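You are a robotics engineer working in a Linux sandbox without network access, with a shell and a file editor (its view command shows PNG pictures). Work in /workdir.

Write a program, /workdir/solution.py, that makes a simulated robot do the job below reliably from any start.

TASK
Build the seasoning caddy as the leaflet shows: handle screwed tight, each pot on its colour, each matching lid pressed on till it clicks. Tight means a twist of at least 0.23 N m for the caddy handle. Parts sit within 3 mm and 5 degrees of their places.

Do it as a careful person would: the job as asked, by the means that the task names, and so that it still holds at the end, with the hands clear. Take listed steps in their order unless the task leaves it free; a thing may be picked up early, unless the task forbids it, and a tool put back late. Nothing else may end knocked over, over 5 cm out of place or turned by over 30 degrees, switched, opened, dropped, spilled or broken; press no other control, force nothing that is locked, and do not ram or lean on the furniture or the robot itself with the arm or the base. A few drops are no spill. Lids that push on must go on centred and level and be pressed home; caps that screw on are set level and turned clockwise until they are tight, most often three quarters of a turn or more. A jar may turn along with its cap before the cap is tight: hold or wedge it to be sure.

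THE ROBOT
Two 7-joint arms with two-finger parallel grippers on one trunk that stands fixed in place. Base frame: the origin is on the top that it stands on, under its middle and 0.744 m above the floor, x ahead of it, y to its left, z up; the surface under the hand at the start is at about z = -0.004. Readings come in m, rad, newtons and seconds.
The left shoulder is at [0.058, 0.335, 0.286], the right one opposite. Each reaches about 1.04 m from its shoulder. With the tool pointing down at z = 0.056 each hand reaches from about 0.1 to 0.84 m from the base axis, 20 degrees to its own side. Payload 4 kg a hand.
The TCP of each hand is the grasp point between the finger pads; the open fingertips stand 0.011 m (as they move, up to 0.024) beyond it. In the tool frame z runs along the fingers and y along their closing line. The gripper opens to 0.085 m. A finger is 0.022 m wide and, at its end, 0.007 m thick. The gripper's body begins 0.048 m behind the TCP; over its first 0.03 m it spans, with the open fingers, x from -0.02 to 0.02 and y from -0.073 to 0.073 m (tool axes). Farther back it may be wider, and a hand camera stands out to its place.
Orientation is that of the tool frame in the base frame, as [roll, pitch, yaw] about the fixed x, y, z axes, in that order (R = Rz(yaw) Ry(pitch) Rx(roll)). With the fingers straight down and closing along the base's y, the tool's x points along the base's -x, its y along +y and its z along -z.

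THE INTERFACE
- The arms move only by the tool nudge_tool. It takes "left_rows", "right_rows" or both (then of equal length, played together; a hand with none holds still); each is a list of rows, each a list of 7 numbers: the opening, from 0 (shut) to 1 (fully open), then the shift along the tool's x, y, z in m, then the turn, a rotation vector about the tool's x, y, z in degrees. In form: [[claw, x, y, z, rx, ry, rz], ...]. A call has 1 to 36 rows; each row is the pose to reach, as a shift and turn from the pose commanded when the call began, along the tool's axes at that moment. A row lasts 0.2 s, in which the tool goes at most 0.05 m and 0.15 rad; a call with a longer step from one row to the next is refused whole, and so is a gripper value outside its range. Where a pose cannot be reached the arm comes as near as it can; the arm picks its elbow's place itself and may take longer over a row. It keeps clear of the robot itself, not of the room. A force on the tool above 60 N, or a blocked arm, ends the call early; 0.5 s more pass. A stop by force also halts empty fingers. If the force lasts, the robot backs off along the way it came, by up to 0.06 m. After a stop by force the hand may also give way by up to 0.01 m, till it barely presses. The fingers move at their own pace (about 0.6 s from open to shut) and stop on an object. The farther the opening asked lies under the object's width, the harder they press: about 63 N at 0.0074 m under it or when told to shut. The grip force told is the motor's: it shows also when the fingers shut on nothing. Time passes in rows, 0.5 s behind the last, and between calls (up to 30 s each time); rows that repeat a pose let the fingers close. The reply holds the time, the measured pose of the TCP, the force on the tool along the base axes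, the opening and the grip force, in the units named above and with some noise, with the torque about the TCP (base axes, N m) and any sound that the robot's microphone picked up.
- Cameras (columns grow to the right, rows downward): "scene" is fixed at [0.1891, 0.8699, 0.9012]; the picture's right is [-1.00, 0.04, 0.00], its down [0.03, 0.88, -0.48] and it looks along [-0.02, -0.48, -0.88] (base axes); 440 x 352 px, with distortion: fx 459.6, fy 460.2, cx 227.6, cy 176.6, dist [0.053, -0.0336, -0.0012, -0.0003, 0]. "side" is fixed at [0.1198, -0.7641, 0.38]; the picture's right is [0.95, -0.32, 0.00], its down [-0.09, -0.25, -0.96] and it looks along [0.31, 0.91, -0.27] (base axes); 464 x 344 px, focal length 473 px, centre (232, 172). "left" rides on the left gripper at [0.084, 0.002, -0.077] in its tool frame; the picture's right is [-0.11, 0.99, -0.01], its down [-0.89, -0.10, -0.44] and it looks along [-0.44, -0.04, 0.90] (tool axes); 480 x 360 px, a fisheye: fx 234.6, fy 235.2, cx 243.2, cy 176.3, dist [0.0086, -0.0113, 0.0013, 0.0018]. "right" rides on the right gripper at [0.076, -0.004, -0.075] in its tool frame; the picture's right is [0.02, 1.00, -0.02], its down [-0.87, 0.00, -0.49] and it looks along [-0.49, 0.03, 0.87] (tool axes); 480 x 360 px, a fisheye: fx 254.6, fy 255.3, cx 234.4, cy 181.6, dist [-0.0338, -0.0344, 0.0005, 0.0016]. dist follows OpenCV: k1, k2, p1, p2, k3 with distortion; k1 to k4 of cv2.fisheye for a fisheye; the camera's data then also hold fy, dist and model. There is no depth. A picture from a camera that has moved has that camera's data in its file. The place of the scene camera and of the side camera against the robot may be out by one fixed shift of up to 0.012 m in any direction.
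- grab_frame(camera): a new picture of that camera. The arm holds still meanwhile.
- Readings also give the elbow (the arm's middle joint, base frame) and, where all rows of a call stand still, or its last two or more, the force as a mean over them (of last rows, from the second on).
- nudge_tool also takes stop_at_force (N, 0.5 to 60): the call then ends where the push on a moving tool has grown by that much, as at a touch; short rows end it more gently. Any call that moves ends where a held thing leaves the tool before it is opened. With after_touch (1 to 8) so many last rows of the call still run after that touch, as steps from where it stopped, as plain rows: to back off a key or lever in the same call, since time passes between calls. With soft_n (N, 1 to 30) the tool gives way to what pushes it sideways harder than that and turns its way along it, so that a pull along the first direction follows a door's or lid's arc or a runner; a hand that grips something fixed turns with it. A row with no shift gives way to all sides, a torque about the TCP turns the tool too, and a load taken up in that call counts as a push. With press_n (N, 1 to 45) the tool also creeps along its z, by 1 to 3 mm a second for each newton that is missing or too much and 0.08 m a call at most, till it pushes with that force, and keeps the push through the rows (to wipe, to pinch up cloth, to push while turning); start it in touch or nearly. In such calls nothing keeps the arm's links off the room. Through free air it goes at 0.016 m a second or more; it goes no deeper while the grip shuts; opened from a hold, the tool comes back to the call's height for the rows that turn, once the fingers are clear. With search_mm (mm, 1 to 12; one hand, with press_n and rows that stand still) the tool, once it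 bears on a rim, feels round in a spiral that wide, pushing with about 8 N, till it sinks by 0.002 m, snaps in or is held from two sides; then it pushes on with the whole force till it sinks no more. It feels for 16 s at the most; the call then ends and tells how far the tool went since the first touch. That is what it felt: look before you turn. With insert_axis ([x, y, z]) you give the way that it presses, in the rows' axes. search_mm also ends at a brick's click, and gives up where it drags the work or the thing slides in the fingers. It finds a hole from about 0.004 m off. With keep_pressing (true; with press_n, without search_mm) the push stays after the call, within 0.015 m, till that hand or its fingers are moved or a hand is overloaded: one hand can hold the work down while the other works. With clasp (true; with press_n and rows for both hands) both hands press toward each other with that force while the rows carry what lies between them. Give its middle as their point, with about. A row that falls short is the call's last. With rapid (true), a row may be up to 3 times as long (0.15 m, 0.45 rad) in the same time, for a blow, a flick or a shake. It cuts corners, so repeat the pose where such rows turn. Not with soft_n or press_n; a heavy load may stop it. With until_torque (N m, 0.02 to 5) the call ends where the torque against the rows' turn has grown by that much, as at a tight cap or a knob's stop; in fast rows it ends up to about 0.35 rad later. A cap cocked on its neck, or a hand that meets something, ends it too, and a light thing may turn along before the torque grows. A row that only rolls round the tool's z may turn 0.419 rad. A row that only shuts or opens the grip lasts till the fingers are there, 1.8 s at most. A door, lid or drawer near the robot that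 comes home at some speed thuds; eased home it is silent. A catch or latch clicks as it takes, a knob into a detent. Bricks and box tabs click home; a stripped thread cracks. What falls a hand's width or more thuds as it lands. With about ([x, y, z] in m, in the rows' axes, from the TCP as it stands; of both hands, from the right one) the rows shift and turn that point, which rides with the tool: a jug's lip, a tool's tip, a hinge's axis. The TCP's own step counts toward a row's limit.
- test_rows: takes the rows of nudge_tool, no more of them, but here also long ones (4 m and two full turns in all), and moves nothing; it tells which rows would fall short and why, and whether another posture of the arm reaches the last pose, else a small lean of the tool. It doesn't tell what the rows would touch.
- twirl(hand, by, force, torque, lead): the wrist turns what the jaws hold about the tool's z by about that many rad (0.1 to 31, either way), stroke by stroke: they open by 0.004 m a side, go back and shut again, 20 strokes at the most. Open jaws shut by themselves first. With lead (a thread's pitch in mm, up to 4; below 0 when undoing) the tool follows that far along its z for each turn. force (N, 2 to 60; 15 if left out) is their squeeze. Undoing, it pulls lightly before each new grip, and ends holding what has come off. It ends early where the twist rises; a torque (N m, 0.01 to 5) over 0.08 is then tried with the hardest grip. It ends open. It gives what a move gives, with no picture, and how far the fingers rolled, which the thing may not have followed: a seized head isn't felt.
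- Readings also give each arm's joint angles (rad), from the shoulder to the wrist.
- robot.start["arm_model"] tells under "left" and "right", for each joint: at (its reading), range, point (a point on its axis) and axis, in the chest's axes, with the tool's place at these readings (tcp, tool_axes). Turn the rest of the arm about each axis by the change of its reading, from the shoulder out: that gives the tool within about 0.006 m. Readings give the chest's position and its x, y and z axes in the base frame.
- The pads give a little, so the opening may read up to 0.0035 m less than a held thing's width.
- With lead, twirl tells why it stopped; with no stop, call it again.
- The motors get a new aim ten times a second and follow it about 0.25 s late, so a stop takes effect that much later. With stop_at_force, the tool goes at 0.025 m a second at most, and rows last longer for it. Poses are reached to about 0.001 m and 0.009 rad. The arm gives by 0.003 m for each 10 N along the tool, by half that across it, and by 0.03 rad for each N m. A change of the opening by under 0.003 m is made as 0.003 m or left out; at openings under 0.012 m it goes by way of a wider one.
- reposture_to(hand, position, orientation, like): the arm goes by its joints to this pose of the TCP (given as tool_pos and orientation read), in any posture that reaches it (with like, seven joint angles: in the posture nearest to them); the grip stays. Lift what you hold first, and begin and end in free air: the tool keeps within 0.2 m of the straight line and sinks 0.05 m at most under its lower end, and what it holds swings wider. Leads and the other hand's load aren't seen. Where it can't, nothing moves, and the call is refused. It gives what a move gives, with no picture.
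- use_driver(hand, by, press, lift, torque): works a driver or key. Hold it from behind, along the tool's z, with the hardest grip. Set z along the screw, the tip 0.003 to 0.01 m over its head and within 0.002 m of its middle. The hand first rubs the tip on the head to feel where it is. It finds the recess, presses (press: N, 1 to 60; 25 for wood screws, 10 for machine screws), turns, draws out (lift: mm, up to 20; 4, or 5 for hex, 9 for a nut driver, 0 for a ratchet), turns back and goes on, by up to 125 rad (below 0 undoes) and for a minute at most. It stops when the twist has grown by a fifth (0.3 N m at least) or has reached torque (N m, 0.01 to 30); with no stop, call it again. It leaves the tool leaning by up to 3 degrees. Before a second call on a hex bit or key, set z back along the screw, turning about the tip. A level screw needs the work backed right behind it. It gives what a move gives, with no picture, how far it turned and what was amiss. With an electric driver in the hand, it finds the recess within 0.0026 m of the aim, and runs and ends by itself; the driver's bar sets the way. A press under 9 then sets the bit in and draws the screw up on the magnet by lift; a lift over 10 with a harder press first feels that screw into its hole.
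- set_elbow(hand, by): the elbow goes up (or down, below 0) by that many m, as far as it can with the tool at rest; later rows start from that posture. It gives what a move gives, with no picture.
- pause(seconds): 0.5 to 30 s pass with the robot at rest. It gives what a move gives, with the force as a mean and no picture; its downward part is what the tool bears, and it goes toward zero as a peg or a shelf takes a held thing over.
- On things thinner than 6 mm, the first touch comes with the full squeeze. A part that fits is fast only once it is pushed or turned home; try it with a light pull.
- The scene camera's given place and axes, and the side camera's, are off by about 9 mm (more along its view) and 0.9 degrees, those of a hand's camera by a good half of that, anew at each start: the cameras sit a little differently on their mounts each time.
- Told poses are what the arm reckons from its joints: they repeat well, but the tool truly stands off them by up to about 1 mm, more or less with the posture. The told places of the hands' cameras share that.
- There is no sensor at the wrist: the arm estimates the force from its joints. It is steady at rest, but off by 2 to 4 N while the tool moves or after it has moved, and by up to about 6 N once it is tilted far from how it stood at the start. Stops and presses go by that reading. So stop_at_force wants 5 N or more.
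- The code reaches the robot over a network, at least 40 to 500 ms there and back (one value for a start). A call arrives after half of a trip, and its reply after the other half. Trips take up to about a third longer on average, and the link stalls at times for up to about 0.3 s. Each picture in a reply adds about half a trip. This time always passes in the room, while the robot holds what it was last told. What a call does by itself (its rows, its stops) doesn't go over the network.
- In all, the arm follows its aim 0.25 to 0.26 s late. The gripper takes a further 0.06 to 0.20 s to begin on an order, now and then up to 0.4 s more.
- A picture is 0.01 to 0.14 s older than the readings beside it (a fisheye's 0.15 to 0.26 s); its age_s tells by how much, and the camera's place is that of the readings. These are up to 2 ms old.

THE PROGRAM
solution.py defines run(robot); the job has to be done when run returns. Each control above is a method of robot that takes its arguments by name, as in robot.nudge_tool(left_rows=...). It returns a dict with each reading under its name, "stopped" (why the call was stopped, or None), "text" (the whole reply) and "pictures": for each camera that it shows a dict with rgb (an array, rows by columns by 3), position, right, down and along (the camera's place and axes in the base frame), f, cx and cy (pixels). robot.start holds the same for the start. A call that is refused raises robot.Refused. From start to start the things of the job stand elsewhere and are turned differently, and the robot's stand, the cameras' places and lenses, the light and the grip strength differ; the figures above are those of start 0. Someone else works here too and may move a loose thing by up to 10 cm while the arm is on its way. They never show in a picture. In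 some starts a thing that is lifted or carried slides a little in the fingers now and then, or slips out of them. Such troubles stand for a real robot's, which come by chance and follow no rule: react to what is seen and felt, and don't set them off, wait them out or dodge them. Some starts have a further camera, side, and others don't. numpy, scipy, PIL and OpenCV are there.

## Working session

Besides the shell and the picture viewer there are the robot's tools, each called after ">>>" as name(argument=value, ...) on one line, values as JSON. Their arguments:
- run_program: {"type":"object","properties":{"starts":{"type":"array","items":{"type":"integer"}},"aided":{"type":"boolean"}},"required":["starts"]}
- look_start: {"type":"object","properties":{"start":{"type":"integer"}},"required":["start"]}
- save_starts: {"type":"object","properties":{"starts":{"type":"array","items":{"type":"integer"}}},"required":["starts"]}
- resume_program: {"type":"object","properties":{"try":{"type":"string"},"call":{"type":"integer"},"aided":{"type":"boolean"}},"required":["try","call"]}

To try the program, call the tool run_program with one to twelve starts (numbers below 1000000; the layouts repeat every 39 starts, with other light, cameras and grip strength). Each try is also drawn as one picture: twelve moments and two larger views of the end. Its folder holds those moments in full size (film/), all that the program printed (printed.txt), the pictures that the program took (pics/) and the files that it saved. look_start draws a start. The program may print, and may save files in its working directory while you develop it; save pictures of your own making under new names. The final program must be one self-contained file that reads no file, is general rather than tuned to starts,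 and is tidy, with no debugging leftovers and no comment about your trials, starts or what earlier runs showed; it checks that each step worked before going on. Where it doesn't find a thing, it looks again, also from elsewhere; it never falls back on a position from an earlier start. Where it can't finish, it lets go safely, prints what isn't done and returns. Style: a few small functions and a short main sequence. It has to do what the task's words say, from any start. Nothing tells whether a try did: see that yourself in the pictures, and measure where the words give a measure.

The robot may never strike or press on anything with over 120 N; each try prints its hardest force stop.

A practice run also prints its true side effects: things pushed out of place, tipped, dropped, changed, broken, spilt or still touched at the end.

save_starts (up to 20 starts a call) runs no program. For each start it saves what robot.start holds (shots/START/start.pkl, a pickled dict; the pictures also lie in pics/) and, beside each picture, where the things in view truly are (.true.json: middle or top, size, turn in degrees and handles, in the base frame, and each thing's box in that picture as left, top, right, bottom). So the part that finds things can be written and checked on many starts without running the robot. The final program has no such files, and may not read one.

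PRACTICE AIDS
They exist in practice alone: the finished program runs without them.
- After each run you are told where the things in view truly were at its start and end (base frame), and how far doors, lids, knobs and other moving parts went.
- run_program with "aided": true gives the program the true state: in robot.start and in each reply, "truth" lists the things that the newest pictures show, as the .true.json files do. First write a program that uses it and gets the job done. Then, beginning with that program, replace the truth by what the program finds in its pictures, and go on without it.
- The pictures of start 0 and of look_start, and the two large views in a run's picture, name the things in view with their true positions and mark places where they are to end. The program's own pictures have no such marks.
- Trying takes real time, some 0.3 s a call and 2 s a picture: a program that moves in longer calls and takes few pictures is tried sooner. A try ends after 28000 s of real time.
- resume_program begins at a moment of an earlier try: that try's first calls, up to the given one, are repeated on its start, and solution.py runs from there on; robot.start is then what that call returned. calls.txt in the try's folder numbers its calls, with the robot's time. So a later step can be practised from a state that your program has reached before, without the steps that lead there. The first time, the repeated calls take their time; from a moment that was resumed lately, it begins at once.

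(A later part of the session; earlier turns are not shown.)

```bash
cd /workdir && cat src/10_geometry.py src/20_arm.py src/30_parts.py
```

```text
"""Builds the seasoning caddy: spacer, plate, handle, then the pots and their lids."""
import collections
import contextlib
import functools
import itertools
import re

import cv2
import numpy as np
from scipy import ndimage, spatial
from scipy.spatial.transform import Rotation

MM = 0.001
X, Y, Z = np.eye(3)
DOWN = np.diag([-1.0, 1.0, -1.0, 1.0])


class Trouble(Exception):
    """A step did not work out."""


class Missing(Trouble):
    """A part has to be looked for."""


# ---------------------------------------------------------------- poses (4 x 4 matrices, singly or stacked)

def norm(v):
    return np.sqrt(np.einsum("...i,...i", v, v))


def unit(v):
    return v / (norm(v)[..., None] + 1e-12)


def rigid(offset, rotvec):
    offset, rotvec = np.broadcast_arrays(offset, rotvec)
    pose = np.tile(np.eye(4), offset.shape[:-1] + (1, 1))
    pose[..., :3, :3] = Rotation.from_rotvec(rotvec.reshape(-1, 3) * 1.0).as_matrix().reshape(offset.shape + (3,))
    pose[..., :3, 3] = offset
    return pose


def shift(offset):
    return rigid(offset, np.zeros(3))


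def turn(axis, degrees):
    return rigid(np.zeros(3), np.radians(degrees)[..., None] * axis)


def about(point, motion):
    return shift(point) @ motion @ shift(-point)


def inv(pose):
    return np.linalg.inv(pose)


def origin(pose):
    return pose[..., :3, 3]


def axis_of(pose):
    return pose[..., :3, 2]


def rotated(pose, vectors):
    return vectors @ np.swapaxes(pose[..., :3, :3], -1, -2)


def placed(pose, points):
    return rotated(pose, points) + pose[..., None, :3, 3]


def rotvec_of(pose):
    return Rotation.from_matrix(pose[..., :3, :3]).as_rotvec()


def angle(a, b):
    return np.degrees(np.arctan2(norm(np.cross(a, b)), np.sum(a * b, -1)))


def swing(a, b):
    """The shortest turn that takes direction a to direction b."""
    return turn(unit(np.cross(a, b)), angle(a, b))


def heading(v):
    return np.degrees(np.arctan2(v[..., 1], v[..., 0]))


def compass(degrees):
    return turn(Z, degrees)[..., :3, 0]


def wrap(degrees, period=360):
    return (degrees + period / 2) % period - period / 2


def grid(*values):
    return [g.ravel() for g in np.meshgrid(*values, indexing="ij")]


# ---------------------------------------------------------------- the arms

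FULL_OPENING = 0.085
TRAVEL_HEIGHT = 0.26
STROKE, SCREW_PRESS, SCREW_TWIST = 165, 30, 0.36


def overhead(pose):
    return shift(np.maximum(0, TRAVEL_HEIGHT - origin(pose)[..., 2:]) * Z) @ pose


def yaw_of(tool):
    return heading((swing(axis_of(tool), -Z) @ tool @ DOWN)[..., :3, 0])


class Arm:
    def __init__(self, robot, name):
        self.robot, self.name = robot, name
        self.side = 1 if name == "left" else -1
        model = robot.start["arm_model"][name]
        joints = np.array(model["point"] + [model["tcp"]]) + robot.start["chest position"]
        self.shoulder = np.r_[joints[0, :2], joints[1, 2]]
        self.upper, self.fore, self.hand = norm(np.diff(joints[1::2], axis=0))
        self.limits = np.array(model["range"]).T
        self.holding, self.clicks = False, 0
        self.read(robot.start)
        self.aim, self.opening = self.pose, min(self.width, FULL_OPENING)
        self.mount = inv(self.pose) @ camera_pose(robot.start["pictures"][name])
        self.mount_error = np.eye(4)
        self.palette = dict(zip(COLOURS + ("wood",), TINTS))

    def read(self, reply):
        value = lambda key: np.array(reply[f"{self.name}_{key}"])
        self.pose = rigid(value("tool_pos"), Rotation.from_euler("xyz", value("orientation")).as_rotvec())
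        self.force, self.torque = value("contact_force"), value("ft_torque")
        self.width = float(value("gripper_width"))
        self.clicks += bool(re.search("heard.*(snap|click)", reply["text"]))
        if reply.get("stopped") or "out of reach" in reply["text"]:
            self.aim = self.pose
        if self.holding and (self.width < self.opening + 0.001 or "left the tool" in reply["text"]):
            self.holding = False
            raise Trouble("it slipped out of the fingers")
        return reply

    def wrist(self, pose):
        return origin(pose) - self.hand * axis_of(pose) - self.shoulder

    def posture(self, poses):
        """Joint angles with the elbow up, for a stack of tool poses."""
        wrist = self.wrist(poses)
        cosine = (norm(wrist) ** 2 - self.upper ** 2 - self.fore ** 2) / (2 * self.upper * self.fore)
        elbow = np.arccos(np.clip(cosine, -1, 1))
        pitch = np.radians(angle(Z, wrist)) - np.arctan2(np.sin(elbow), self.upper / self.fore + np.cos(elbow))
        rest = inv(turn(Z, heading(wrist)) @ turn(Y, np.degrees(pitch + elbow))) @ poses @ turn(Z, 180)
        roll = wrap(heading(axis_of(rest)), 180)
        rest = turn(Z, -roll) @ rest
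        bend, twist = np.arctan2(rest[..., 0, 2], rest[..., 2, 2]), np.arctan2(rest[..., 1, 0], rest[..., 1, 1])
        return np.stack([-self.side * np.radians(heading(wrist)), pitch, 0 * pitch, elbow,
                         self.side * np.radians(roll), bend, self.side * twist], -1)

    def reaches(self, poses):
        angles = self.posture(poses)
        low, high = self.limits + [[.1, .1, .1, .4, .1, .1, .25], [-.1, -.1, -.1, -.04, -.1, -.1, -.25]]
        return ((angles > low) & (angles < high)).all(-1) & (norm(self.wrist(poses)[..., :2]) > 0.19)

    def follow(self, poses, **options):
        """Goes through the poses, one a row. Tells whether a touch ended the move."""
        for first in range(0, len(poses), 33):
            chunk = np.array(poses[first:first + 33])
            steps, self.aim = inv(self.aim) @ chunk, chunk[-1]
            rows = np.c_[np.full(len(steps), self.opening / FULL_OPENING), origin(steps), np.degrees(rotvec_of(steps))]
            reply = self.read(self.robot.nudge_tool(**{self.name + "_rows": rows.round(6).tolist()}, **options))
            if "out of reach" in reply["text"] or reply["stopped"] and not options:
                raise Trouble(f"the {self.name} arm stopped short")
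            if reply["stopped"]:
                return True
        return False

    def move(self, goal, step=0.04, **options):
        """Goes straight to the goal."""
        way = inv(self.aim) @ goal
        rows = int(max(norm(origin(way)) / step, norm(rotvec_of(way)) / 0.09)) + 1
        part = np.arange(1, rows + 1)[:, None] / rows
        return self.follow(self.aim @ rigid(part * origin(way), part * rotvec_of(way)), **options)

    def route(self, goal, rows):
        """Poses on the way to the goal that stay off the arm's own column and the end stop of its wrist."""
        ends = np.array([self.aim, goal])
        part = np.arange(rows + 1) / rows
        blend = lambda pair: pair[0] + np.multiply.outer(part, pair[1] - pair[0])
        reach = origin(ends) - self.shoulder
        radius = np.maximum(norm(blend(reach)[:, :2]), min(0.3, *norm(reach[:, :2])))
        places = self.shoulder + compass(blend(heading(reach))) * radius[:, None] + blend(reach) * Z
        yaw = yaw_of(ends)
        change = -self.side * np.degrees(np.diff(self.posture(ends)[:, [0, 6]].sum(1))[0])
        yaw[1] = yaw[0] + change + wrap(yaw[1] - yaw[0] - change)
        return shift(places) @ swing(-Z, blend(axis_of(ends))) @ turn(Z, blend(yaw)) @ DOWN

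    def legs(self, goal, metres, radians):
        """The route, in steps that are no longer than this."""
        route = self.route(goal, 50)
        steps = inv(route[:-1]) @ route[1:]
        count = 50 * max(norm(origin(steps)).max() / metres, norm(rotvec_of(steps)).max() / radians)
        return self.route(goal, int(count) + 1)[1:]

    def travel(self, goal):
        """Goes up, across with the elbow up, and down to the goal."""
        if origin(self.aim)[2] < TRAVEL_HEIGHT - 0.005:
            self.move(overhead(self.aim))
        for via in self.legs(overhead(goal), 0.3, 2.5):
            try:
                reply = self.robot.reposture_to(
                    hand=self.name, position=origin(via).tolist(), like=self.posture(via).tolist(),
                    orientation=Rotation.from_matrix(via[:3, :3]).as_euler("xyz").tolist())
                self.aim = via
                self.read(reply)
            except self.robot.Refused:
                self.follow(self.legs(via, 0.044, 0.09))
        if origin(goal)[2] < TRAVEL_HEIGHT:
            self.move(goal)

    def grip(self, opening):
        self.opening, self.holding = np.clip(opening, 0, FULL_OPENING), False
        self.follow([self.aim])

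    def squeeze(self, width, by=0.006):
        """Shuts the fingers on something that is this wide."""
        self.grip(width - by)
        if abs(self.width - width + 0.001) > 0.0035:
            raise Trouble("the fingers missed it")
        self.holding = True

    def touch(self, goal, step=0.002):
        """Feels its way down to the goal. Tells whether it met something."""
        idle = self.force
        met = self.move(goal, step, stop_at_force=8)
        self.ease(idle)
        return met

    def pressing(self, newtons):
        return {"press_n": newtons, "insert_axis": rotated(inv(self.aim), -Z).round(4).tolist()}

    def press(self, newtons, **options):
        idle = self.force
        self.follow([self.aim] * 10, **self.pressing(newtons), **options)
        self.ease(idle)
        self.aim = self.pose

    def screw(self, turns):
        """Presses down and makes the turns until the twist rises. Returns how many degrees it got."""
        idle, start = self.force, self.pose
        self.follow([self.aim] * 6, **self.pressing(SCREW_PRESS))
        self.follow(turns @ self.aim, **self.pressing(SCREW_PRESS), until_torque=SCREW_TWIST)
        self.ease(idle)
        return np.degrees(norm(rotvec_of(inv(start) @ self.pose)))

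    def ease(self, idle):
        """Backs off upward until the force is about the idle one again."""
        for _ in range(3):
            if self.force[2] - idle[2] > 4:
                self.move(shift(0.0004 * (self.force - idle) * Z) @ self.aim, 0.005)
        self.aim = shift(origin(self.pose - self.aim) * Z) @ self.aim

    def look(self):
        self.follow([self.aim])
        return View(self, self.robot.grab_frame(camera=self.name)["pictures"][self.name])


def camera_pose(picture):
    pose = np.eye(4)
    pose[:3] = np.array([picture[key] for key in ("right", "down", "along", "position")]).T
    return rigid(origin(pose), rotvec_of(pose))


# ---------------------------------------------------------------- the parts (mm) and the gripper (m)

COLOURS = ("green", "red", "yellow", "white")
TINTS = (-0.5, -0.45), (1, -0.1), (0.3, -1), (0.05, -0.05), (0.3, -0.2)
WELLS = 36.1 * np.array([[1, 1, 0], [-1, 1, 0], [-1, -1, 0], [1, -1, 0]])
WELL_RADIUS, DISC_RADIUS, WELL_FLOOR = 26.3, 21.2, 14.3


def circle(radius, centre):
    out = compass(np.linspace(0, 360, int(2 * radius) + 8, endpoint=False))
    return centre + radius * out, np.cross(Z, out)


def line(start, end):
    count = int(norm(end - start) / 3) + 1
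    return start + np.outer((np.arange(count) + 0.5) / count, end - start), np.tile(unit(end - start), (count, 1))


def joined(curves):
    return [np.vstack(side) for side in zip(*curves)]


class Shape:
    """A turned body: its profile and the rings that show on it, as (radius, height). It may stand on a square
    slab with four holes: (half its width, its thickness, the height of the holes' floor). It is held at the height
    grip. In the caddy its foot is at the height seat, and it meets the rod, hole or pot entry above that."""

    def __init__(self, profile, rings=(), slab=None, grip=0, seat=0, entry=0):
        self.profile, self.slab, self.grip, self.seat, self.entry = np.array(profile, float), slab, grip, seat, entry
        self.height, self.radius = self.profile[-1, 1], slab[0] * 2 ** 0.5 if slab else self.profile[:, 0].max()
        self.marks = [circle(radius, height * Z) for radius, height in rings]
        self.creases = [circle(radius, height * Z) for radius, height in profile]
        if slab:
            for level in (0 * Z, slab[1] * Z):
                corners = np.sign(WELLS) * slab[0] + level
                self.creases += [line(corners[i - 1], corners[i]) for i in range(4)]
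                self.creases += [circle(WELL_RADIUS, well + level) for well in WELLS if level[2] > slab[2]]
            self.marks += [circle(DISC_RADIUS, well + slab[2] * Z) for well in WELLS if slab[2] > 0]
        heights = np.arange(1, self.height, 3.0)
        sides = [circle(self.radius_at(height), height * Z) for height in heights]
        self.skin = joined(self.creases + sides)[0]
        self.sketches = np.array([self.sketch(slant, joined(sides)[0]) for slant in range(3, 184, 6)], np.float32)

    def radius_at(self, height):
        return np.interp(height, self.profile[:, 1], self.profile[:, 0])

    def gap(self, points):
        """About how far the points lie outside the body."""
        x, y, z = np.moveaxis(points, -1, 0)
        gap = np.maximum(np.hypot(x, y) - self.radius_at(z), z - self.height)
        if self.slab:
            half, thickness, floor = self.slab
            hole = np.minimum(WELL_RADIUS - np.hypot(abs(x) - WELLS[0, 0], abs(y) - WELLS[0, 0]), z - floor)
            gap = np.minimum(gap, np.max([abs(x) - half, abs(y) - half, z - thickness, hole], 0))
        return np.maximum(gap, -z)

    def outline(self, eye):
        """Points and directions of the silhouette and of the marks that show from the eye."""
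        flanks = []
        for (r0, z0), (r1, z1) in zip(self.profile, self.profile[1:]):
            cosine = (r0 + (r1 - r0) * (eye[2] - z0) / (z1 - z0)) / (norm(eye[:2]) + 1e-9)
            if abs(cosine) < 1:
                for out in compass(heading(eye) + np.degrees(np.arccos(cosine)) * np.array([-1, 1])):
                    flanks.append(line(r0 * out + z0 * Z, r1 * out + z1 * Z))
        points, ways = joined(self.marks + self.creases + flanks)
        rays = unit(eye - points)[:, None] * np.geomspace(0.7, 70, 30)[:, None]
        shown = self.gap(points[:, None] - rays).min(1) > -0.2
        shown[:sum(len(mark[0]) for mark in self.marks)] = True
        shown &= self.gap(points[:, None] + rays).min(1) > -0.2
        return points[shown], ways[shown]

    def sketch(self, slant, sides):
        """A few points of the outline, the same a little farther along it, and of the surface, seen at a slant."""
        sight = turn(Y, slant)[:3, 2]
        points, ways = self.outline(self.height / 2 * Z + 350 * sight)
        facing = self.gap(sides[:, None] + np.outer([3, 6, 12, 24, 48], sight)).min(1)
        spread = lambda items: items[np.linspace(0, len(items) - 1, 40).astype(int)]
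        return spread(points), spread(points + ways), spread(sides[facing >= 0.6 * facing.max() - 1e-6])


BASE = Shape([(3.7, 0), (3.7, 84)], slab=(75, 17.7, WELL_FLOOR))
PLATE = Shape([(10.3, 0), (10.3, 24)], [(3.3, 24)], slab=(71, 4, -9), grip=15.5, seat=44, entry=40)
SPACER = Shape([(10.2, 0), (10.2, 26)], [(3.3, 0), (3.3, 26)], grip=17, seat=18, entry=66)
HANDLE = Shape([(10.1, 0), (10.2, 18), (7.4, 26), (7.4, 47), (15.4, 55.5), (15.4, 70), (10.8, 73.6)], [(4.2, 0)],
               grip=62.7, seat=68, entry=16)
POT = Shape([(25, 0), (25, 61), (24, 62)], [(21.9, 62)], grip=50, seat=14.3, entry=34)
LID = Shape([(19.5, 0), (22, 3), (22, 6.5), (25.6, 6.6), (25.6, 8.2), (6.5, 14), (8.2, 23), (8.2, 27.3), (6, 29)],
            [(8.2, 27.3)], grip=25, seat=70, entry=6.5)


class Part:
    def __init__(self, name, shape, colour="wood", size=MM):
        self.name, self.shape, self.colour = name, shape, colour
        self.pose, self.size = None, size

    def frame(self, pose=None):
        """From the shape's millimetres to the robot's base frame."""
        return (self.pose if pose is None else pose) @ np.diag([self.size] * 3 + [1])

    def middle(self):
        return origin(self.pose) + axis_of(self.pose) * self.size * self.shape.height / 2

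    def width(self):
        return 2 * self.size * self.shape.radius_at(self.shape.grip)

    def tilt(self):
        return angle(axis_of(self.pose), Z)

    def skin(self):
        return placed(self.frame(), self.shape.skin)

    def hides(self, points, eye):
        points, eye = placed(inv(self.frame()), points), placed(inv(self.frame()), eye)
        rays, reach = unit(eye - points), np.hypot(self.shape.radius, self.shape.height / 2) + 2
        offset = self.shape.height / 2 * Z - points
        hidden = norm(np.cross(offset, rays)) < reach
        along = np.maximum(3, np.sum(offset * rays, 1)[hidden, None] + np.arange(-reach, reach, 2.5))
        hidden[hidden] = (self.shape.gap(points[hidden, None] + along[..., None] * rays[hidden, None]) < 1).any(1)
        return hidden


def fingertip(width):
    """How far the fingertips stand beyond the TCP at this opening."""
    return np.sqrt(0.057 ** 2 - (width / 2 - 0.006) ** 2) - 0.0327


def gripper_boxes(width):
    """Lower and upper corners of boxes that cover the hand, in the tool frame."""
    y, tip = width / 2, fingertip(width)
    finger = [[[-.011, y, tip - .02], [.011, y + .008, tip]],
              [[-.011, y, tip - .04], [.011, y + .014, tip - .02]],
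              [[-.018, y - .002, tip - .062], [.018, y + .031, tip - .038]],
              [[-.02, 0, -.11], [.02, .063 + y / 4, tip - .058]]]
    other = [np.sort(np.array(box) * [1, -1, 1], 0) for box in finger]
    body = [[[-.038, -.04, -.16], [.038, .04, -.07]], [[-.06, -.025, -.125], [0, .025, -.08]],
            [[.04, -.025, -.12], [.108, .025, -.068]], [[0, -.046, -.19], [.088, .046, -.14]],
            [[-.045, -.045, -.36], [.045, .045, -.15]]]
    return np.array(finger + other + body)


def box_points(boxes, count=2):
    share = np.array(list(itertools.product(np.linspace(0, 1, count), repeat=3)))
    return boxes[:, :1] + share * (boxes[:, 1:] - boxes[:, :1])
```

```bash
cd /workdir && cat src/40_vision.py
```

```text
# ---------------------------------------------------------------- pictures

BORDER = 80
OPPONENTS = np.float32([[0.3, 1, 0], [0.5, -1, -1], [0.2, 0, 1]])
LEVEL = (1e-4, 1e-4, 0.2)
RANDOM = np.random.default_rng(0)


def blur(image, pixels):
    return cv2.GaussianBlur(image, (0, 0), pixels)


class View:
    """A picture from a hand's camera: where the hand leaves it free, its tones and the directions of its edges."""

    def __init__(self, arm, picture):
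        self.arm, self.picture, self.told = arm, picture, camera_pose(picture)
        self.rgb = rgb = blur(np.pad(np.float32(picture["rgb"]), [(BORDER, BORDER)] * 2 + [(0, 0)]), 0.8)
        self.free = cv2.erode(np.uint8(blur(rgb, 2).max(2) > 6), np.ones((15, 15)))
        for box in box_points(gripper_boxes(arm.width)[:8], 3):
            cv2.fillConvexPoly(self.free, cv2.convexHull(np.int32(self.pixels(placed(arm.pose, box)))), 0)
        self.tones = np.log(rgb + 16) @ OPPONENTS
        slope = cv2.Sobel(self.tones, -1, 1, 0, scale=1 / 8) + 1j * cv2.Sobel(self.tones, -1, 0, 1, scale=1 / 8)
        doubled = -(slope ** 2).sum(2)
        doubled *= self.free / (abs(doubled) + blur(abs(doubled), 2) + 3e-4)
        self.edges = [gain * (blur(doubled.real, width) - 1j * blur(doubled.imag, width))
                      for width, gain in ((0.6, 1.7), (1.5, 2.2))]

    @property
    def pose(self):
        return self.told @ self.arm.mount_error

    def pixels(self, points):
        x, y, z = np.moveaxis(placed(inv(self.pose), points), -1, 0)
        radius, lens = np.hypot(x, y) + 1e-9, self.picture
        theta = np.arctan2(radius, z)
        factor = theta * np.polyval([*lens["dist"][::-1], 1], theta ** 2) / radius
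        return np.stack([lens["cx"] + lens["f"] * factor * x, lens["cy"] + lens["fy"] * factor * y], -1) + BORDER

    def index(self, pixels):
        whole = np.int64(np.rint(pixels))
        return whole[..., 1] * self.free.shape[1] + whole[..., 0]

    def inside(self, pixels):
        return np.clip(pixels, BORDER / 2, np.array(self.free.shape[::-1]) - BORDER / 2)

    def shows(self, points):
        return self.free.take(self.index(self.inside(self.pixels(points)))) > 0

    def likeness(self, colour):
        """For each pixel, how much it is of this colour. The wood is also darker than most of the picture."""
        return self.tinted(self.arm.palette[colour], self.arm.palette["white"], colour == "wood")

    @functools.lru_cache(48)
    def tinted(self, tint, white, dark):
        distance = norm(self.tones[..., 1:] - np.float32(tint)) / float(0.17 + 0.4 * norm(np.subtract(tint, white)))
        darkness = np.median(self.tones[self.free > 0, 0]) - self.tones[..., 0]
        return np.exp(-distance ** 2) * self.free * (np.clip(darkness / 0.3, 0, 1) ** 2 if dark else 1)


def view_weights(views, points, count):
    """For each point, the weights of the so many nearest views that show it."""
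    weights = np.array([view.shows(points[:, None] + 0.015 * np.sign(WELLS)).mean(1) ** 2
                        / norm(points - origin(view.pose)) ** 2 for view in views])
    return weights * (weights >= np.sort(weights, 0)[-count:][0])


def nearest(views, point, count):
    return list(itertools.compress(views, view_weights(views, point[None], count)[:, 0]))


def match(part, poses, offsets, views, coarse=False):
    """How well the part's outline and colour agree with the pictures (0 to 1), for each pose and each offset from it."""
    middles = origin(poses) + axis_of(poses) * part.size * part.shape.height / 2
    total, seen = np.zeros((2, len(poses), len(offsets)))
    for view, weight in zip(views, view_weights(views, middles, 4 if coarse else 6)):
        some = weight > 0
        if not some.any():
            continue
        eye = np.einsum("ni,nij->nj", origin(view.pose) - middles[some], poses[some, :3, :3]) * (not part.shape.slab)
        sketch = part.shape.sketches[np.int32(angle(eye, Z) / 6), :, ::1 + coarse]
        edge, onward, surface = view.pixels(placed(part.frame(poses[some] @ turn(Z, heading(eye))), sketch.swapaxes(0, 1)))
        moves = view.index(view.pixels(middles[some, None] + offsets) - view.pixels(middles[some, None]))[..., None]
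        read = lambda image, pixels: image.take(view.index(view.inside(pixels))[:, None] + moves, mode="clip")
        ways = np.complex64(unit(onward - edge) @ [1, 1j]) ** 2
        outline = (read(view.edges[coarse], edge) @ ways[..., None])[..., 0].real / ways.shape[1]
        colour = read(view.likeness(part.colour), surface[:, ::3]).mean(2)
        total[some] += weight[some, None] * outline * (0.2 + 0.8 * np.sqrt(colour))
        seen[some] += weight[some, None] * read(view.free, edge[:, ::1 + coarse]).mean(2)
    return total / np.maximum(seen, 7) * np.where(poses[:, 2, 2:3] < -0.4, 0.75, 1)


def lowest(part, poses):
    radius, height = part.shape.profile.T * part.size
    up = axis_of(poses)
    return origin(poses)[..., 2:] + (up[..., 2:] * height - norm(up[..., :2])[..., None] * radius).min(-1, keepdims=True)


def first_guesses(part, views, tiles, level):
    """The part standing, leaning or lying on those tiles that show its colour."""
    spots = tiles[:, None] + np.array(grid([-0.012, 0, 0.012], [-0.012, 0, 0.012], [0.005, 0.025])).T
    weights = view_weights(views, tiles, 6)
    colour = [view.likeness(part.colour).take(view.index(view.inside(view.pixels(spots)))).max(1) for view in views]
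    colour = np.sum(weights * colour, 0) / (weights.sum(0) + 1e-9)
    tiles = tiles[colour >= min(0.2, colour.max())]
    stances = [(0, 48)] if part.shape.slab else [(0, 1), (14, 6), (28, 10), (88, 24), (130, 10), (180, 1)]
    turns = np.vstack([turn(Z, np.arange(count) * 360 / count) @ turn(Y, tilt) for tilt, count in stances])
    turns = turns[:12 if part.shape.slab else None] @ shift(-part.size * part.shape.height / 2 * Z)
    return (shift(tiles[:, None] - lowest(part, turns) * Z) @ turns).reshape(-1, 4, 4)


def locate(part, views, centre, reach, others):
    """Gives the part its best pose within reach (x, y) of the centre, and returns its match. The part rests between
    the centre's height, which is the board's, and the table, and off the other parts."""
    tiles = centre + np.array(grid(*(0.04 * np.arange(-(half // 0.04), half // 0.04 + 1) for half in reach), [0])).T
    taken = [spatial.ConvexHull(other.skin()[:, :2]).equations for other in others]
    middle = shift(part.size * part.shape.height / 2 * Z)

    def best(poses, offsets, coarse):
        scores = np.vstack([match(part, some, offsets, views, coarse) for some in np.array_split(poses, len(poses) // 500 + 1)])
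        scores *= abs(lowest(part, poses) + offsets[:, 2] - centre[2] + 0.006) < 0.009
        poses = shift(offsets[scores.argmax(1)]) @ poses
        vacant = np.all([((poses @ middle)[:, [0, 1, 3], 3] @ sides.T).max(1) > 0 for sides in taken], 0)
        return poses, scores.max(1) * np.where(vacant, 1, 0.4)

    across = np.arange(-0.0175, 0.02, 0.005)
    poses, scores = best(first_guesses(part, views, tiles, centre[2]), np.array(grid(across, across, [-0.001, -0.01])).T, True)
    poses = poses[np.argsort(-scores)[:600]]
    near = norm(origin(poses @ middle)[:, None] - origin(poses @ middle)) < 0.02
    poses = poses[np.tril(near, -1).sum(1) < 4]
    wobble = np.array([0.02, 0.02, 0.06] if part.shape.slab else [0.15] * 3)
    for spread, count in ((1, 60), (0.7, 30), (0.5, 12), (0.3, 6)):
        steps = RANDOM.normal(0, spread * wobble, (len(poses[:count]), 12, 3)) * (np.arange(12) > 0)[:, None]
        poses = (poses[:count, None] @ middle @ rigid(0 * Z, steps) @ inv(middle)).reshape(-1, 4, 4)
        poses, scores = best(poses, np.array(grid(*[range(-2, 3)] * 3)).T * [0.0015, 0.0015, 0.0025] * spread, False)
        winners = np.arange(0, len(poses), 12) + scores.reshape(-1, 12).argmax(1)
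        poses = poses[winners[np.argsort(-scores[winners])]]
    part.pose = poses[0]
    fit([part], nearest(views, part.middle(), 6), others, (2, 2, 2))
    return agreement(part, views)


def agreement(part, views):
    return match(part, part.pose[None], np.zeros((1, 3)), views)[0, 0]


def visible_outline(part, view, others):
    eye = origin(view.pose)
    points, ways = part.shape.outline(placed(inv(part.frame()), eye)[0])
    points, ways = placed(part.frame(), points), rotated(part.pose, ways)
    shown = view.shows(points)
    for other in others:
        if other is not part and other.pose is not None:
            shown &= ~other.hides(points, eye)
    return points[shown], ways[shown]


def support(group, views, others, moves=np.eye(4)[None]):
    """For each move of a rigid group of parts, how much of its outline then lies on edges (0 to 1)."""
    total, seen = np.full(len(moves), 2.0), np.full(len(moves), 4.0)
    for view in views:
        points, ways = joined(visible_outline(part, view, others) for part in group)
        points, ways = points[::len(points) // 150 + 1], ways[::len(points) // 150 + 1]
        for some in np.array_split(np.arange(len(moves)), len(moves) // 2000 + 1):
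            edge, onward = (view.pixels(placed(moves[some], spots)) for spots in (points, points + MM * ways))
            index = view.index(view.inside(edge))
            total[some] += (view.edges[0].take(index) * (unit(onward - edge) @ [1, 1j]) ** 2).real.sum(1)
            seen[some] += view.free.take(index).sum(1)
    return total / np.maximum(seen, np.median(seen))


def edge_offsets(part, view, others, reach):
    """Points of the part's outline, their pixels per metre across it, and how many pixels off the edges lie."""
    points, ways = visible_outline(part, view, others)
    pixels = view.pixels(points)
    slopes = (view.pixels(points[:, None] + 1e-5 * np.eye(3)) - pixels[:, None]) / 1e-5
    across = unit(np.einsum("ni,nij->nj", ways, slopes))[:, ::-1] * [1, -1]
    steps = np.arange(-reach - 1, reach + 1.01, 0.25)
    if not len(points):
        return points, points, np.zeros(0), np.zeros(0)
    strips = cv2.remap(view.rgb, np.float32(pixels[:, None] + across[:, None] * steps[:, None]), None, cv2.INTER_CUBIC) + 16
    strips = strips / strips.mean(1, keepdims=True) @ OPPONENTS
    contrast = ndimage.gaussian_filter1d(norm(strips[:, 6:] - strips[:, :-6]), 1.5, mode="nearest")
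    before, at, after, steps = contrast[:, :-2], contrast[:, 1:-1], contrast[:, 2:], steps[4:-4]
    peaks = at * ((at > before) & (at >= after))
    pick = np.arange(len(points)), (peaks * np.exp(-(steps / reach) ** 2)).argmax(1)
    offsets = steps[pick[1]] + 0.125 * np.clip((before - after) / (before + after - 2 * at - 1e-9), -1, 1)[pick]
    return points, np.einsum("nij,nj->ni", slopes, across), offsets, np.clip(peaks[pick] / 0.15 - 0.15, 0, 1)


def fit(group, views, others=(), reaches=(4, 3, 2, 2), doubt=(0.01, 0.2), axes=DOWN, calibrate=False):
    """Moves a rigid group of parts so that its outline lies on the pictures' edges. doubt: how far (m, rad) its pose
    may be out along and about the axes. With calibrate, also corrects the parts' size and how the cameras sit on the hands."""
    arms = list(dict.fromkeys(view.arm for view in views)) * calibrate
    doubts = np.r_[doubt[0] * np.ones(3), doubt[1] * np.ones(3), 0.1 if calibrate else 0.02, ([0.005] * 3 + [0.01] * 3) * len(arms)]
    moved = np.zeros(len(doubts))
    for reach in reaches:
        pivot, rows = group[0].middle(), []
        for view, part in itertools.product(views, group):
            points, slopes, offsets, weights = edge_offsets(part, view, others, reach)
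            columns = [rotated(inv(axes), v) for v in (slopes, np.cross(points - pivot, slopes))]
            columns += [np.sum(slopes * (points - (origin(part.pose) if calibrate else part.middle())), 1)]
            for arm in arms:
                columns += [-rotated(inv(view.pose), v) * (arm is view.arm)
                            for v in (slopes, np.cross(points - origin(view.pose), slopes))]
            rows.append(np.column_stack(columns + [offsets, weights]))
        rows = np.vstack(rows)
        system, offsets, step = rows[:, :-2] * doubts, rows[:, -2], 0 * moved
        for scale in (1, 0.5, 0.3, 0.3):
            weighted = system.T * 0.5 * rows[:, -1] / (1 + ((offsets - system @ step) / (scale * reach)) ** 2)
            step = np.linalg.solve(weighted @ system + np.eye(len(step)), weighted @ offsets - moved)
        moved, step = moved + step, step * doubts
        moved[6] *= calibrate
        for part in group:
            part.pose = about(pivot, rigid(*rotated(axes, step[:6].reshape(2, 3)))) @ part.pose
            part.size *= 1 + calibrate * step[6]
        for arm, change in zip(arms, step[7:].reshape(-1, 2, 3)):
            arm.mount_error = arm.mount_error @ rigid(*change)
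    return step[6]  # DEV


def stand_up(part):
    part.pose = about(part.middle(), swing(axis_of(part.pose), Z)) @ part.pose


def refine(part, views, others):
    """Fits a loose part. One that is nearly upright stands flat."""
    fit([part], views, others)
    if part.shape is SPACER and part.tilt() > 135:
        part.pose = about(part.middle(), turn(part.pose[:3, 0], 180)) @ part.pose
    if part.tilt() < (1.5 if part.shape.slab else 6):
        stand_up(part)
        fit([part], views, others, (2, 2), (0.01, LEVEL))


def read_discs(base, views):
    """Gives each camera its palette from the discs in the base, and returns the wells by colour, if all are there."""
    ring = circle(12, WELL_FLOOR * Z)[0]
    spots = placed(base.frame(), np.array([well + ring for well in WELLS] + [ring + 4 * Z]))
    readings = {view: view.tones.reshape(-1, 3)[view.index(view.inside(view.pixels(spots))), 1:] for view in views}
    tints = np.median(list(readings.values()), (0, 2))
    contrasts = lambda green, red, yellow, white: [white[0] - green[0], red[0] - white[0], white[1] - yellow[1]]
    order = list(max(itertools.permutations(range(4)), key=lambda order: np.sum(tints[list(order)] * TINTS[:4])))
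    if min(contrasts(*tints[order])) < 0.2:
        return None
    for arm in {view.arm for view in views}:
        own = np.median([readings[view] for view in views if view.arm is arm], (0, 2))
        arm.palette = dict(zip(COLOURS + ("wood",), map(tuple, own[order + [4]])))
    return dict(zip(COLOURS, WELLS[order]))
```

```bash
cd /workdir && cat src/50_plans.py src/60_bench.py
```

```text
# ---------------------------------------------------------------- choosing how to hold a part

Plan = collections.namedtuple("Plan", "cost arm stance grasp goal final")
SPINS, PITCHES, BITES = np.arange(0, 360, 15), np.arange(-140, 141, 10), (0.008, 0.004)
SLACK, IMPOSSIBLE = 0.012, 100


def grasps(part):
    """Tool poses in the part's frame, all round its axis and pitched about the closing line, and what they cost."""
    spin, pitch, bite = grid(SPINS, PITCHES, BITES)
    poses = shift(part.size * part.shape.grip * Z) @ turn(Z, spin) @ turn(Y, pitch) @ DOWN
    poses = poses @ shift(np.outer(bite - fingertip(part.width()), Z))
    free = clearance(poses, gripper_boxes(part.width() + 0.004), part.size * part.shape.skin[::3]) > 0.0005
    return poses, np.where(free, abs(pitch) / 20 + 500 * (BITES[0] - bite), IMPOSSIBLE)


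def obstacles(bench, but):
    """Points on the arms' columns, the mast and all parts but one."""
    posts = [circle(55, arm.shoulder * (X + Y) / MM + height * Z) for arm in bench.arms for height in range(0, 400, 15)]
    posts += [circle(62, height * Z) for height in range(0, 121, 15)]
    points = np.vstack([part.skin() for part in bench.parts if part is not but] + [joined(posts)[0][::5] * MM])
    return points[np.unique(np.int32(points // 0.005), axis=0, return_index=True)[1]]


def clearance(poses, boxes, points):
    """The least gap between the boxes of the hand and the points, for a stack of tool poses."""
    local = np.moveaxis(np.float32(placed(inv(poses), points)), -1, 0).copy()
    gaps = [(abs(local - middle[:, None, None]) - half[:, None, None]).max(0).min(1, initial=1)
            for middle, half in np.float32([(box.mean(0), np.ptp(box, axis=0) / 2) for box in boxes])]
    return np.min(gaps, 0)


def strain(bench, part, pose, tools):
    """For each arm, how awkward it is to hold the part at this pose from each of the tool poses, and to open the
    fingers there."""
    sweep = np.array([gripper_boxes(part.width()), gripper_boxes(part.width() + SLACK)])
    boxes, base = np.stack([sweep.min((0, 2)), sweep.max((0, 2))], 1), origin(bench.base.pose)
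    corners = box_points(boxes).reshape(-1, 3)
    x, y, z = np.moveaxis(placed(tools, corners) - base, -1, 0)
    able = (z > np.where(corners[:, 2] > 0, lowest(part, pose) - base[2] + 0.001, 0.008)).all(1)
    able = np.array([able & arm.reaches(tools) & arm.reaches(overhead(tools)) for arm in bench.arms])
    points, gap = obstacles(bench, part), np.zeros(len(tools))
    away = norm((points - origin(pose))[:, :2])
    gap[able.any(0)] = clearance(tools[able.any(0)], boxes, points[(away > 0.005) & (away < 0.2 + points[:, 2])])
    behind = np.minimum(x - 0.15 - 0.35 * z, np.maximum(abs(y) - 0.16, x + base[0] - 0.68)).max(1).clip(0)
    cost = (angle(axis_of(tools), -Z) / 35) ** 2 + 150 * behind + 6 * (1 - gap / 0.012).clip(0) ** 2
    cost = cost + [((norm(arm.wrist(overhead(tools))) - 0.52) / 0.2) ** 4 for arm in bench.arms]
    for arm, failed in bench.failures:
        alike = np.exp(-(norm(rotvec_of(inv(failed) @ tools)) / 0.4) ** 2 - (norm(origin(tools - failed)) / 0.05) ** 2)
        cost[bench.arms.index(arm)] += 4 * alike
    return np.where(able, cost + IMPOSSIBLE * (gap < -0.002), 10 * IMPOSSIBLE)


def stances(part):
    """The poses that the part may be taken to have. Round parts get a level y axis."""
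    if part.shape.slab:
        return [part.pose]
    ups = [axis_of(part.pose), -axis_of(part.pose)][:1 + (part.shape is SPACER and part.tilt() > 45)]
    foot = shift(-part.size * part.shape.height / 2 * Z)
    return [shift(part.middle()) @ turn(Z, heading(up)) @ turn(Y, angle(up, Z)) @ foot for up in ups]


def resting_poses(bench, part, turns):
    """The part, turned in these ways, on the freest spots of the board beside the base."""
    spots = origin(bench.base.pose) + np.array(grid([-0.02, 0.03, 0.08], np.r_[-28:-11, 12:29] / 100, [0])).T
    room = spatial.cKDTree(obstacles(bench, part)[:, :2]).query(spots[:, :2])[0].reshape(6, -1)
    spots = spots.reshape(6, -1, 3)[range(6), room.argmax(1)][room.max(1) >= min(0.05, room.max())]
    turns = turns @ shift(-part.size * part.shape.height / 2 * Z)
    return (shift(spots[:, None] - lowest(part, turns) * Z) @ turns).reshape(-1, 4, 4)


def best_plan(bench, part):
    """How to bring the part to its seat or, where that is better done with a second grasp, to a spot on the board."""
    holds, extra = grasps(part)
    turns = 4 if part.shape.slab else len(SPINS)

    def costs(pose):
        return (strain(bench, part, pose, pose @ holds) + extra / 2).reshape(len(bench.arms), turns, -1)

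    def plans(goal, end):
        onward = 0 if end is seated else 2 + np.min(end.min(1) + seated.min(1))
        for stance, start in starts:
            total = start[:, :, None] + end[:, None]
            hand, taken, given, kind = np.unravel_index(total.argmin(), total.shape)
            first, last = holds.reshape(turns, -1, 4, 4)[[taken, given], kind]
            yield Plan(total.min() + onward, bench.arms[hand], stance, first, goal @ last, end is seated)

    starts, seated = [(stance, costs(stance)) for stance in stances(part)], costs(bench.seat(part))
    found = list(plans(bench.seat(part), seated))
    for good, rests in ((9, turn(Z, [0])), (16, turn(Z, np.arange(0, 360, 60)) @ turn(Y, 88))):
        if min(plan.cost for plan in found) > good and (len(rests) == 1 or part.shape in (SPACER, HANDLE, POT)):
            found += [plan for goal in resting_poses(bench, part, rests) for plan in plans(goal, costs(goal))]
    plan = min(found, key=lambda plan: plan.cost)
    part.pose = plan.stance
    return plan


# ---------------------------------------------------------------- what is where

def viewpoint(arm, target, lean, yaw, distance):
    """The pose in reach that points at the target, as near as can be to the wished lean and yaw."""
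    tilt, bearing, extra = grid(np.arange(0, 51, 5), np.arange(0, 360, 20), np.arange(-180, 180, 20))
    back = (turn(Z, bearing) @ turn(Y, tilt))[:, :3, 2]
    poses = shift(target) @ swing(Z, back) @ turn(Z, yaw + extra) @ DOWN @ shift([0.36 * distance - 0.05, 0, -distance])
    poses = shift((0.19 - origin(poses)[:, 2:]).clip(0) * Z) @ poses
    wrist = arm.wrist(poses) + arm.shoulder
    fine = arm.reaches(poses) & arm.reaches(overhead(poses)) & (wrist[:, 0] < 0.56) & (wrist[:, 0] > 0.14)
    fine &= norm((origin(poses) - arm.shoulder)[:, :2]) > 0.18
    fine &= norm((wrist - arm.shoulder * [1, -1, 1])[:, :2]) > 0.22
    if not fine.any():
        raise Trouble(f"the {arm.name} hand cannot look there")
    return poses[np.argmin(angle(back, lean + Z) + 0.2 * abs(extra) + 1000 * ~fine)]


class Bench:
    """The arms, the parts and what is known about them. The caddy is the base with all that is on it so far."""

    def __init__(self, robot):
        self.arms = [Arm(robot, "left"), Arm(robot, "right")]
        self.parts = [Part("base", BASE), Part("spacer", SPACER), Part("plate", PLATE), Part("handle", HANDLE)]
        self.parts += [Part(f"{colour} {name}", shape, colour) for name, shape in (("pot", POT), ("lid", LID))
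                       for colour in COLOURS]
        self.base, self.caddy, self.wells, self.failures = self.parts[0], self.parts[:1], None, []

    def seat(self, part):
        return self.base.pose @ shift(part.size * (self.wells.get(part.colour, 0) + part.shape.seat * Z))

    def loose(self):
        return [part for part in self.parts if part not in self.caddy]

    @contextlib.contextmanager
    def trying(self, arm, tool):
        """Notes a tool pose that fails, so that the next plan differs."""
        self.failures.append((arm, tool))
        yield
        self.failures.pop()

    def go(self, arm, pose):
        """Sends an arm to the pose, after swinging the other one out of its way."""
        other = self.arms[arm is self.arms[0]]
        nearest_y = max(other.side * origin(pose @ shift(-back * Z))[1] for back in (0, arm.hand))
        out, stands = nearest_y + 0.28 - abs(other.shoulder[1]), origin(other.pose) - other.shoulder
        if other.side * stands[1] < min(out, 0.23) or norm(stands[:2]) > 0.25 or stands[2] < 0.03:
            bearing = other.side * np.degrees(np.arcsin(np.clip((out + 0.1) / 0.24, -0.3, 1)))
            other.travel(shift(other.shoulder + 0.24 * compass(bearing) + 0.04 * Z) @ turn(Z, bearing - 90 * other.side) @ DOWN)
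        arm.travel(pose)

    def look(self, arm, target, lean, yaw, distance):
        self.go(arm, viewpoint(arm, target, lean, yaw, distance))
        arm.opening = FULL_OPENING
        return arm.look()

    def inspect(self, arm, target, tool, distance):
        """Two close pictures, with the hand turned about as it is at this tool pose."""
        return [self.look(arm, target, side * compass(yaw_of(tool) + 90), yaw_of(tool), distance) for side in (-0.4, 0.4)]

    def survey(self):
        """Pictures from both hands: of the base from all round, and of the table on either side of it."""
        views, spin = [], RANDOM.uniform(-20, 20)
        for arm in self.arms:
            shots = [((0, 0), (0, 0), 0, 0.2), ((0, 0), (-0.45, 0), 120, 0.24),
                     ((0, 0), (0.2, -0.2), 240, 0.24), ((0, 0), (0.3, 0.4), 300, 0.24)]
            for spot, yaws in (((-0.11, 0.14), (270, 180)), ((0.11, 0.14), (90, 0)),
                               ((0.11, 0.32), (180, 90)), ((-0.11, 0.32), (270, 0))):
                shots += [(spot, (0, 0), yaw, 0.26) for yaw in yaws]
            for spot, lean, yaw, distance in shots:
                spot, lean = np.array([spot, lean]) @ [X, arm.side * Y]
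                with contextlib.suppress(Trouble):
                    views.append(self.look(arm, origin(self.base.pose) + spot, lean, arm.side * yaw + spin, distance))
        return views

    def spot_base(self, view, centre):
        """Finds the base roughly in one picture: the best square slab that has the four discs."""
        found = []
        for size in (0.95 * MM, MM, 1.05 * MM):
            slabs = []
            for _ in range(2):
                slab = Part("slab", BASE, size=size)
                score = locate(slab, [view], centre, (0.16, 0.28), slabs)
                slabs.append(slab)
                if read_discs(slab, [view]):
                    found.append((score, size, slab.pose))
                    break
        if found:
            _, self.base.size, self.base.pose = max(found)
            fit([self.base], [view], doubt=(0.005, LEVEL), calibrate=True)
            stand_up(self.base)
        return bool(found)

    def calibrate(self, views):
        """Measures the base, and with it the size of all parts and how the cameras sit. Tells whether all agrees."""
        fit([self.base], nearest(views, self.base.middle(), 20), (), (12, 12, 8, 6, 4, 3, 2, 2), (0.02, LEVEL), calibrate=True)
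        close = nearest(views, self.base.middle(), 10)
        for part in self.parts:
            part.size = self.base.size
        self.wells = read_discs(self.base, close)
        return self.wells and np.sort([support([self.base], [view], ())[0] for view in close])[1] > 0.25

    def find_loose(self, views):
        known = list(self.caddy)
        for part in sorted(self.loose(), key=lambda part: (PLATE, HANDLE, LID, POT, SPACER).index(part.shape)):
            score = locate(part, views, origin(self.base.pose), (0.28, 0.52), known)
            refine(part, nearest(views, part.middle(), 6), known)
            note(part, "survey", score)  # DEV
            known.append(part)

    def find_all(self):
        between = np.mean([origin(arm.pose)[1] for arm in self.arms])
        for x, y in ((0.32, between - 0.05), (0.3, between - 0.15), (0.34, between + 0.1), (0.32, -0.3), (0.32, 0), (0.32, 0.3)):
            centre = np.array([x, y, 0.012])
            if self.spot_base(self.look(self.arms[int(y < 0)], centre, 0 * Z, 0, 0.33), centre):
                views = self.survey()
                if self.calibrate(views):
                    note(self.base, "calibrated", self.base.size)  # DEV
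                    return self.find_loose(views)
                for arm in self.arms:
                    arm.mount_error = np.eye(4)
        raise Trouble("the base is nowhere to be seen")

    def refind(self, part, views):
        """Measures a loose part, which may have been moved some way."""
        others = [other for other in self.parts if other is not part]
        refine(part, views, others)
        pose, score = part.pose, agreement(part, views)
        if score < 0.3 or support([part], views, others)[0] < 0.65:
            centre = part.middle() * (X + Y) + origin(self.base.pose) * Z
            if locate(part, views, centre, (0.125, 0.125), others) < score + 0.1:
                part.pose = pose
            refine(part, views, others)
        note(part, "refind", score, agreement(part, views), support([part], views, others))  # DEV
        if agreement(part, views) < 0.25 or support([part], views, others)[0] < 0.45:
            raise Missing("it is not where it was")

    def track_caddy(self, views):
        """Measures where the caddy stands, which may have been moved some way."""
        doubt = (0.003, 0.003, 0.0002), LEVEL
        fit(self.caddy, views, self.parts, doubt=doubt)
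        score = support(self.caddy, views, self.parts)[0]
        note(self.base, "caddy", score)  # DEV
        if score < 0.45:
            x, y, yaw = grid(*[np.arange(-0.11, 0.11, 0.003)] * 2, np.radians(np.arange(-30, 31, 3)))
            moves = about(origin(self.base.pose), rigid(np.c_[x, y, 0 * x], np.outer(yaw, Z)))
            scores = support(self.caddy, views, self.parts, moves)
            if scores.max() > score + 0.1:
                for part in self.caddy:
                    part.pose = moves[scores.argmax()] @ part.pose
                fit(self.caddy, views, self.parts, doubt=doubt)
            if support(self.caddy, views, self.parts)[0] < 0.3:
                raise Missing("the caddy is not where it was")
            note(self.base, "caddy MOVED", scores.max())  # DEV

    def inspect_caddy(self, arm, tool):
        views = self.inspect(arm, origin(self.base.pose) + 0.05 * Z, tool, 0.17)
        self.track_caddy(views)
        return views
```

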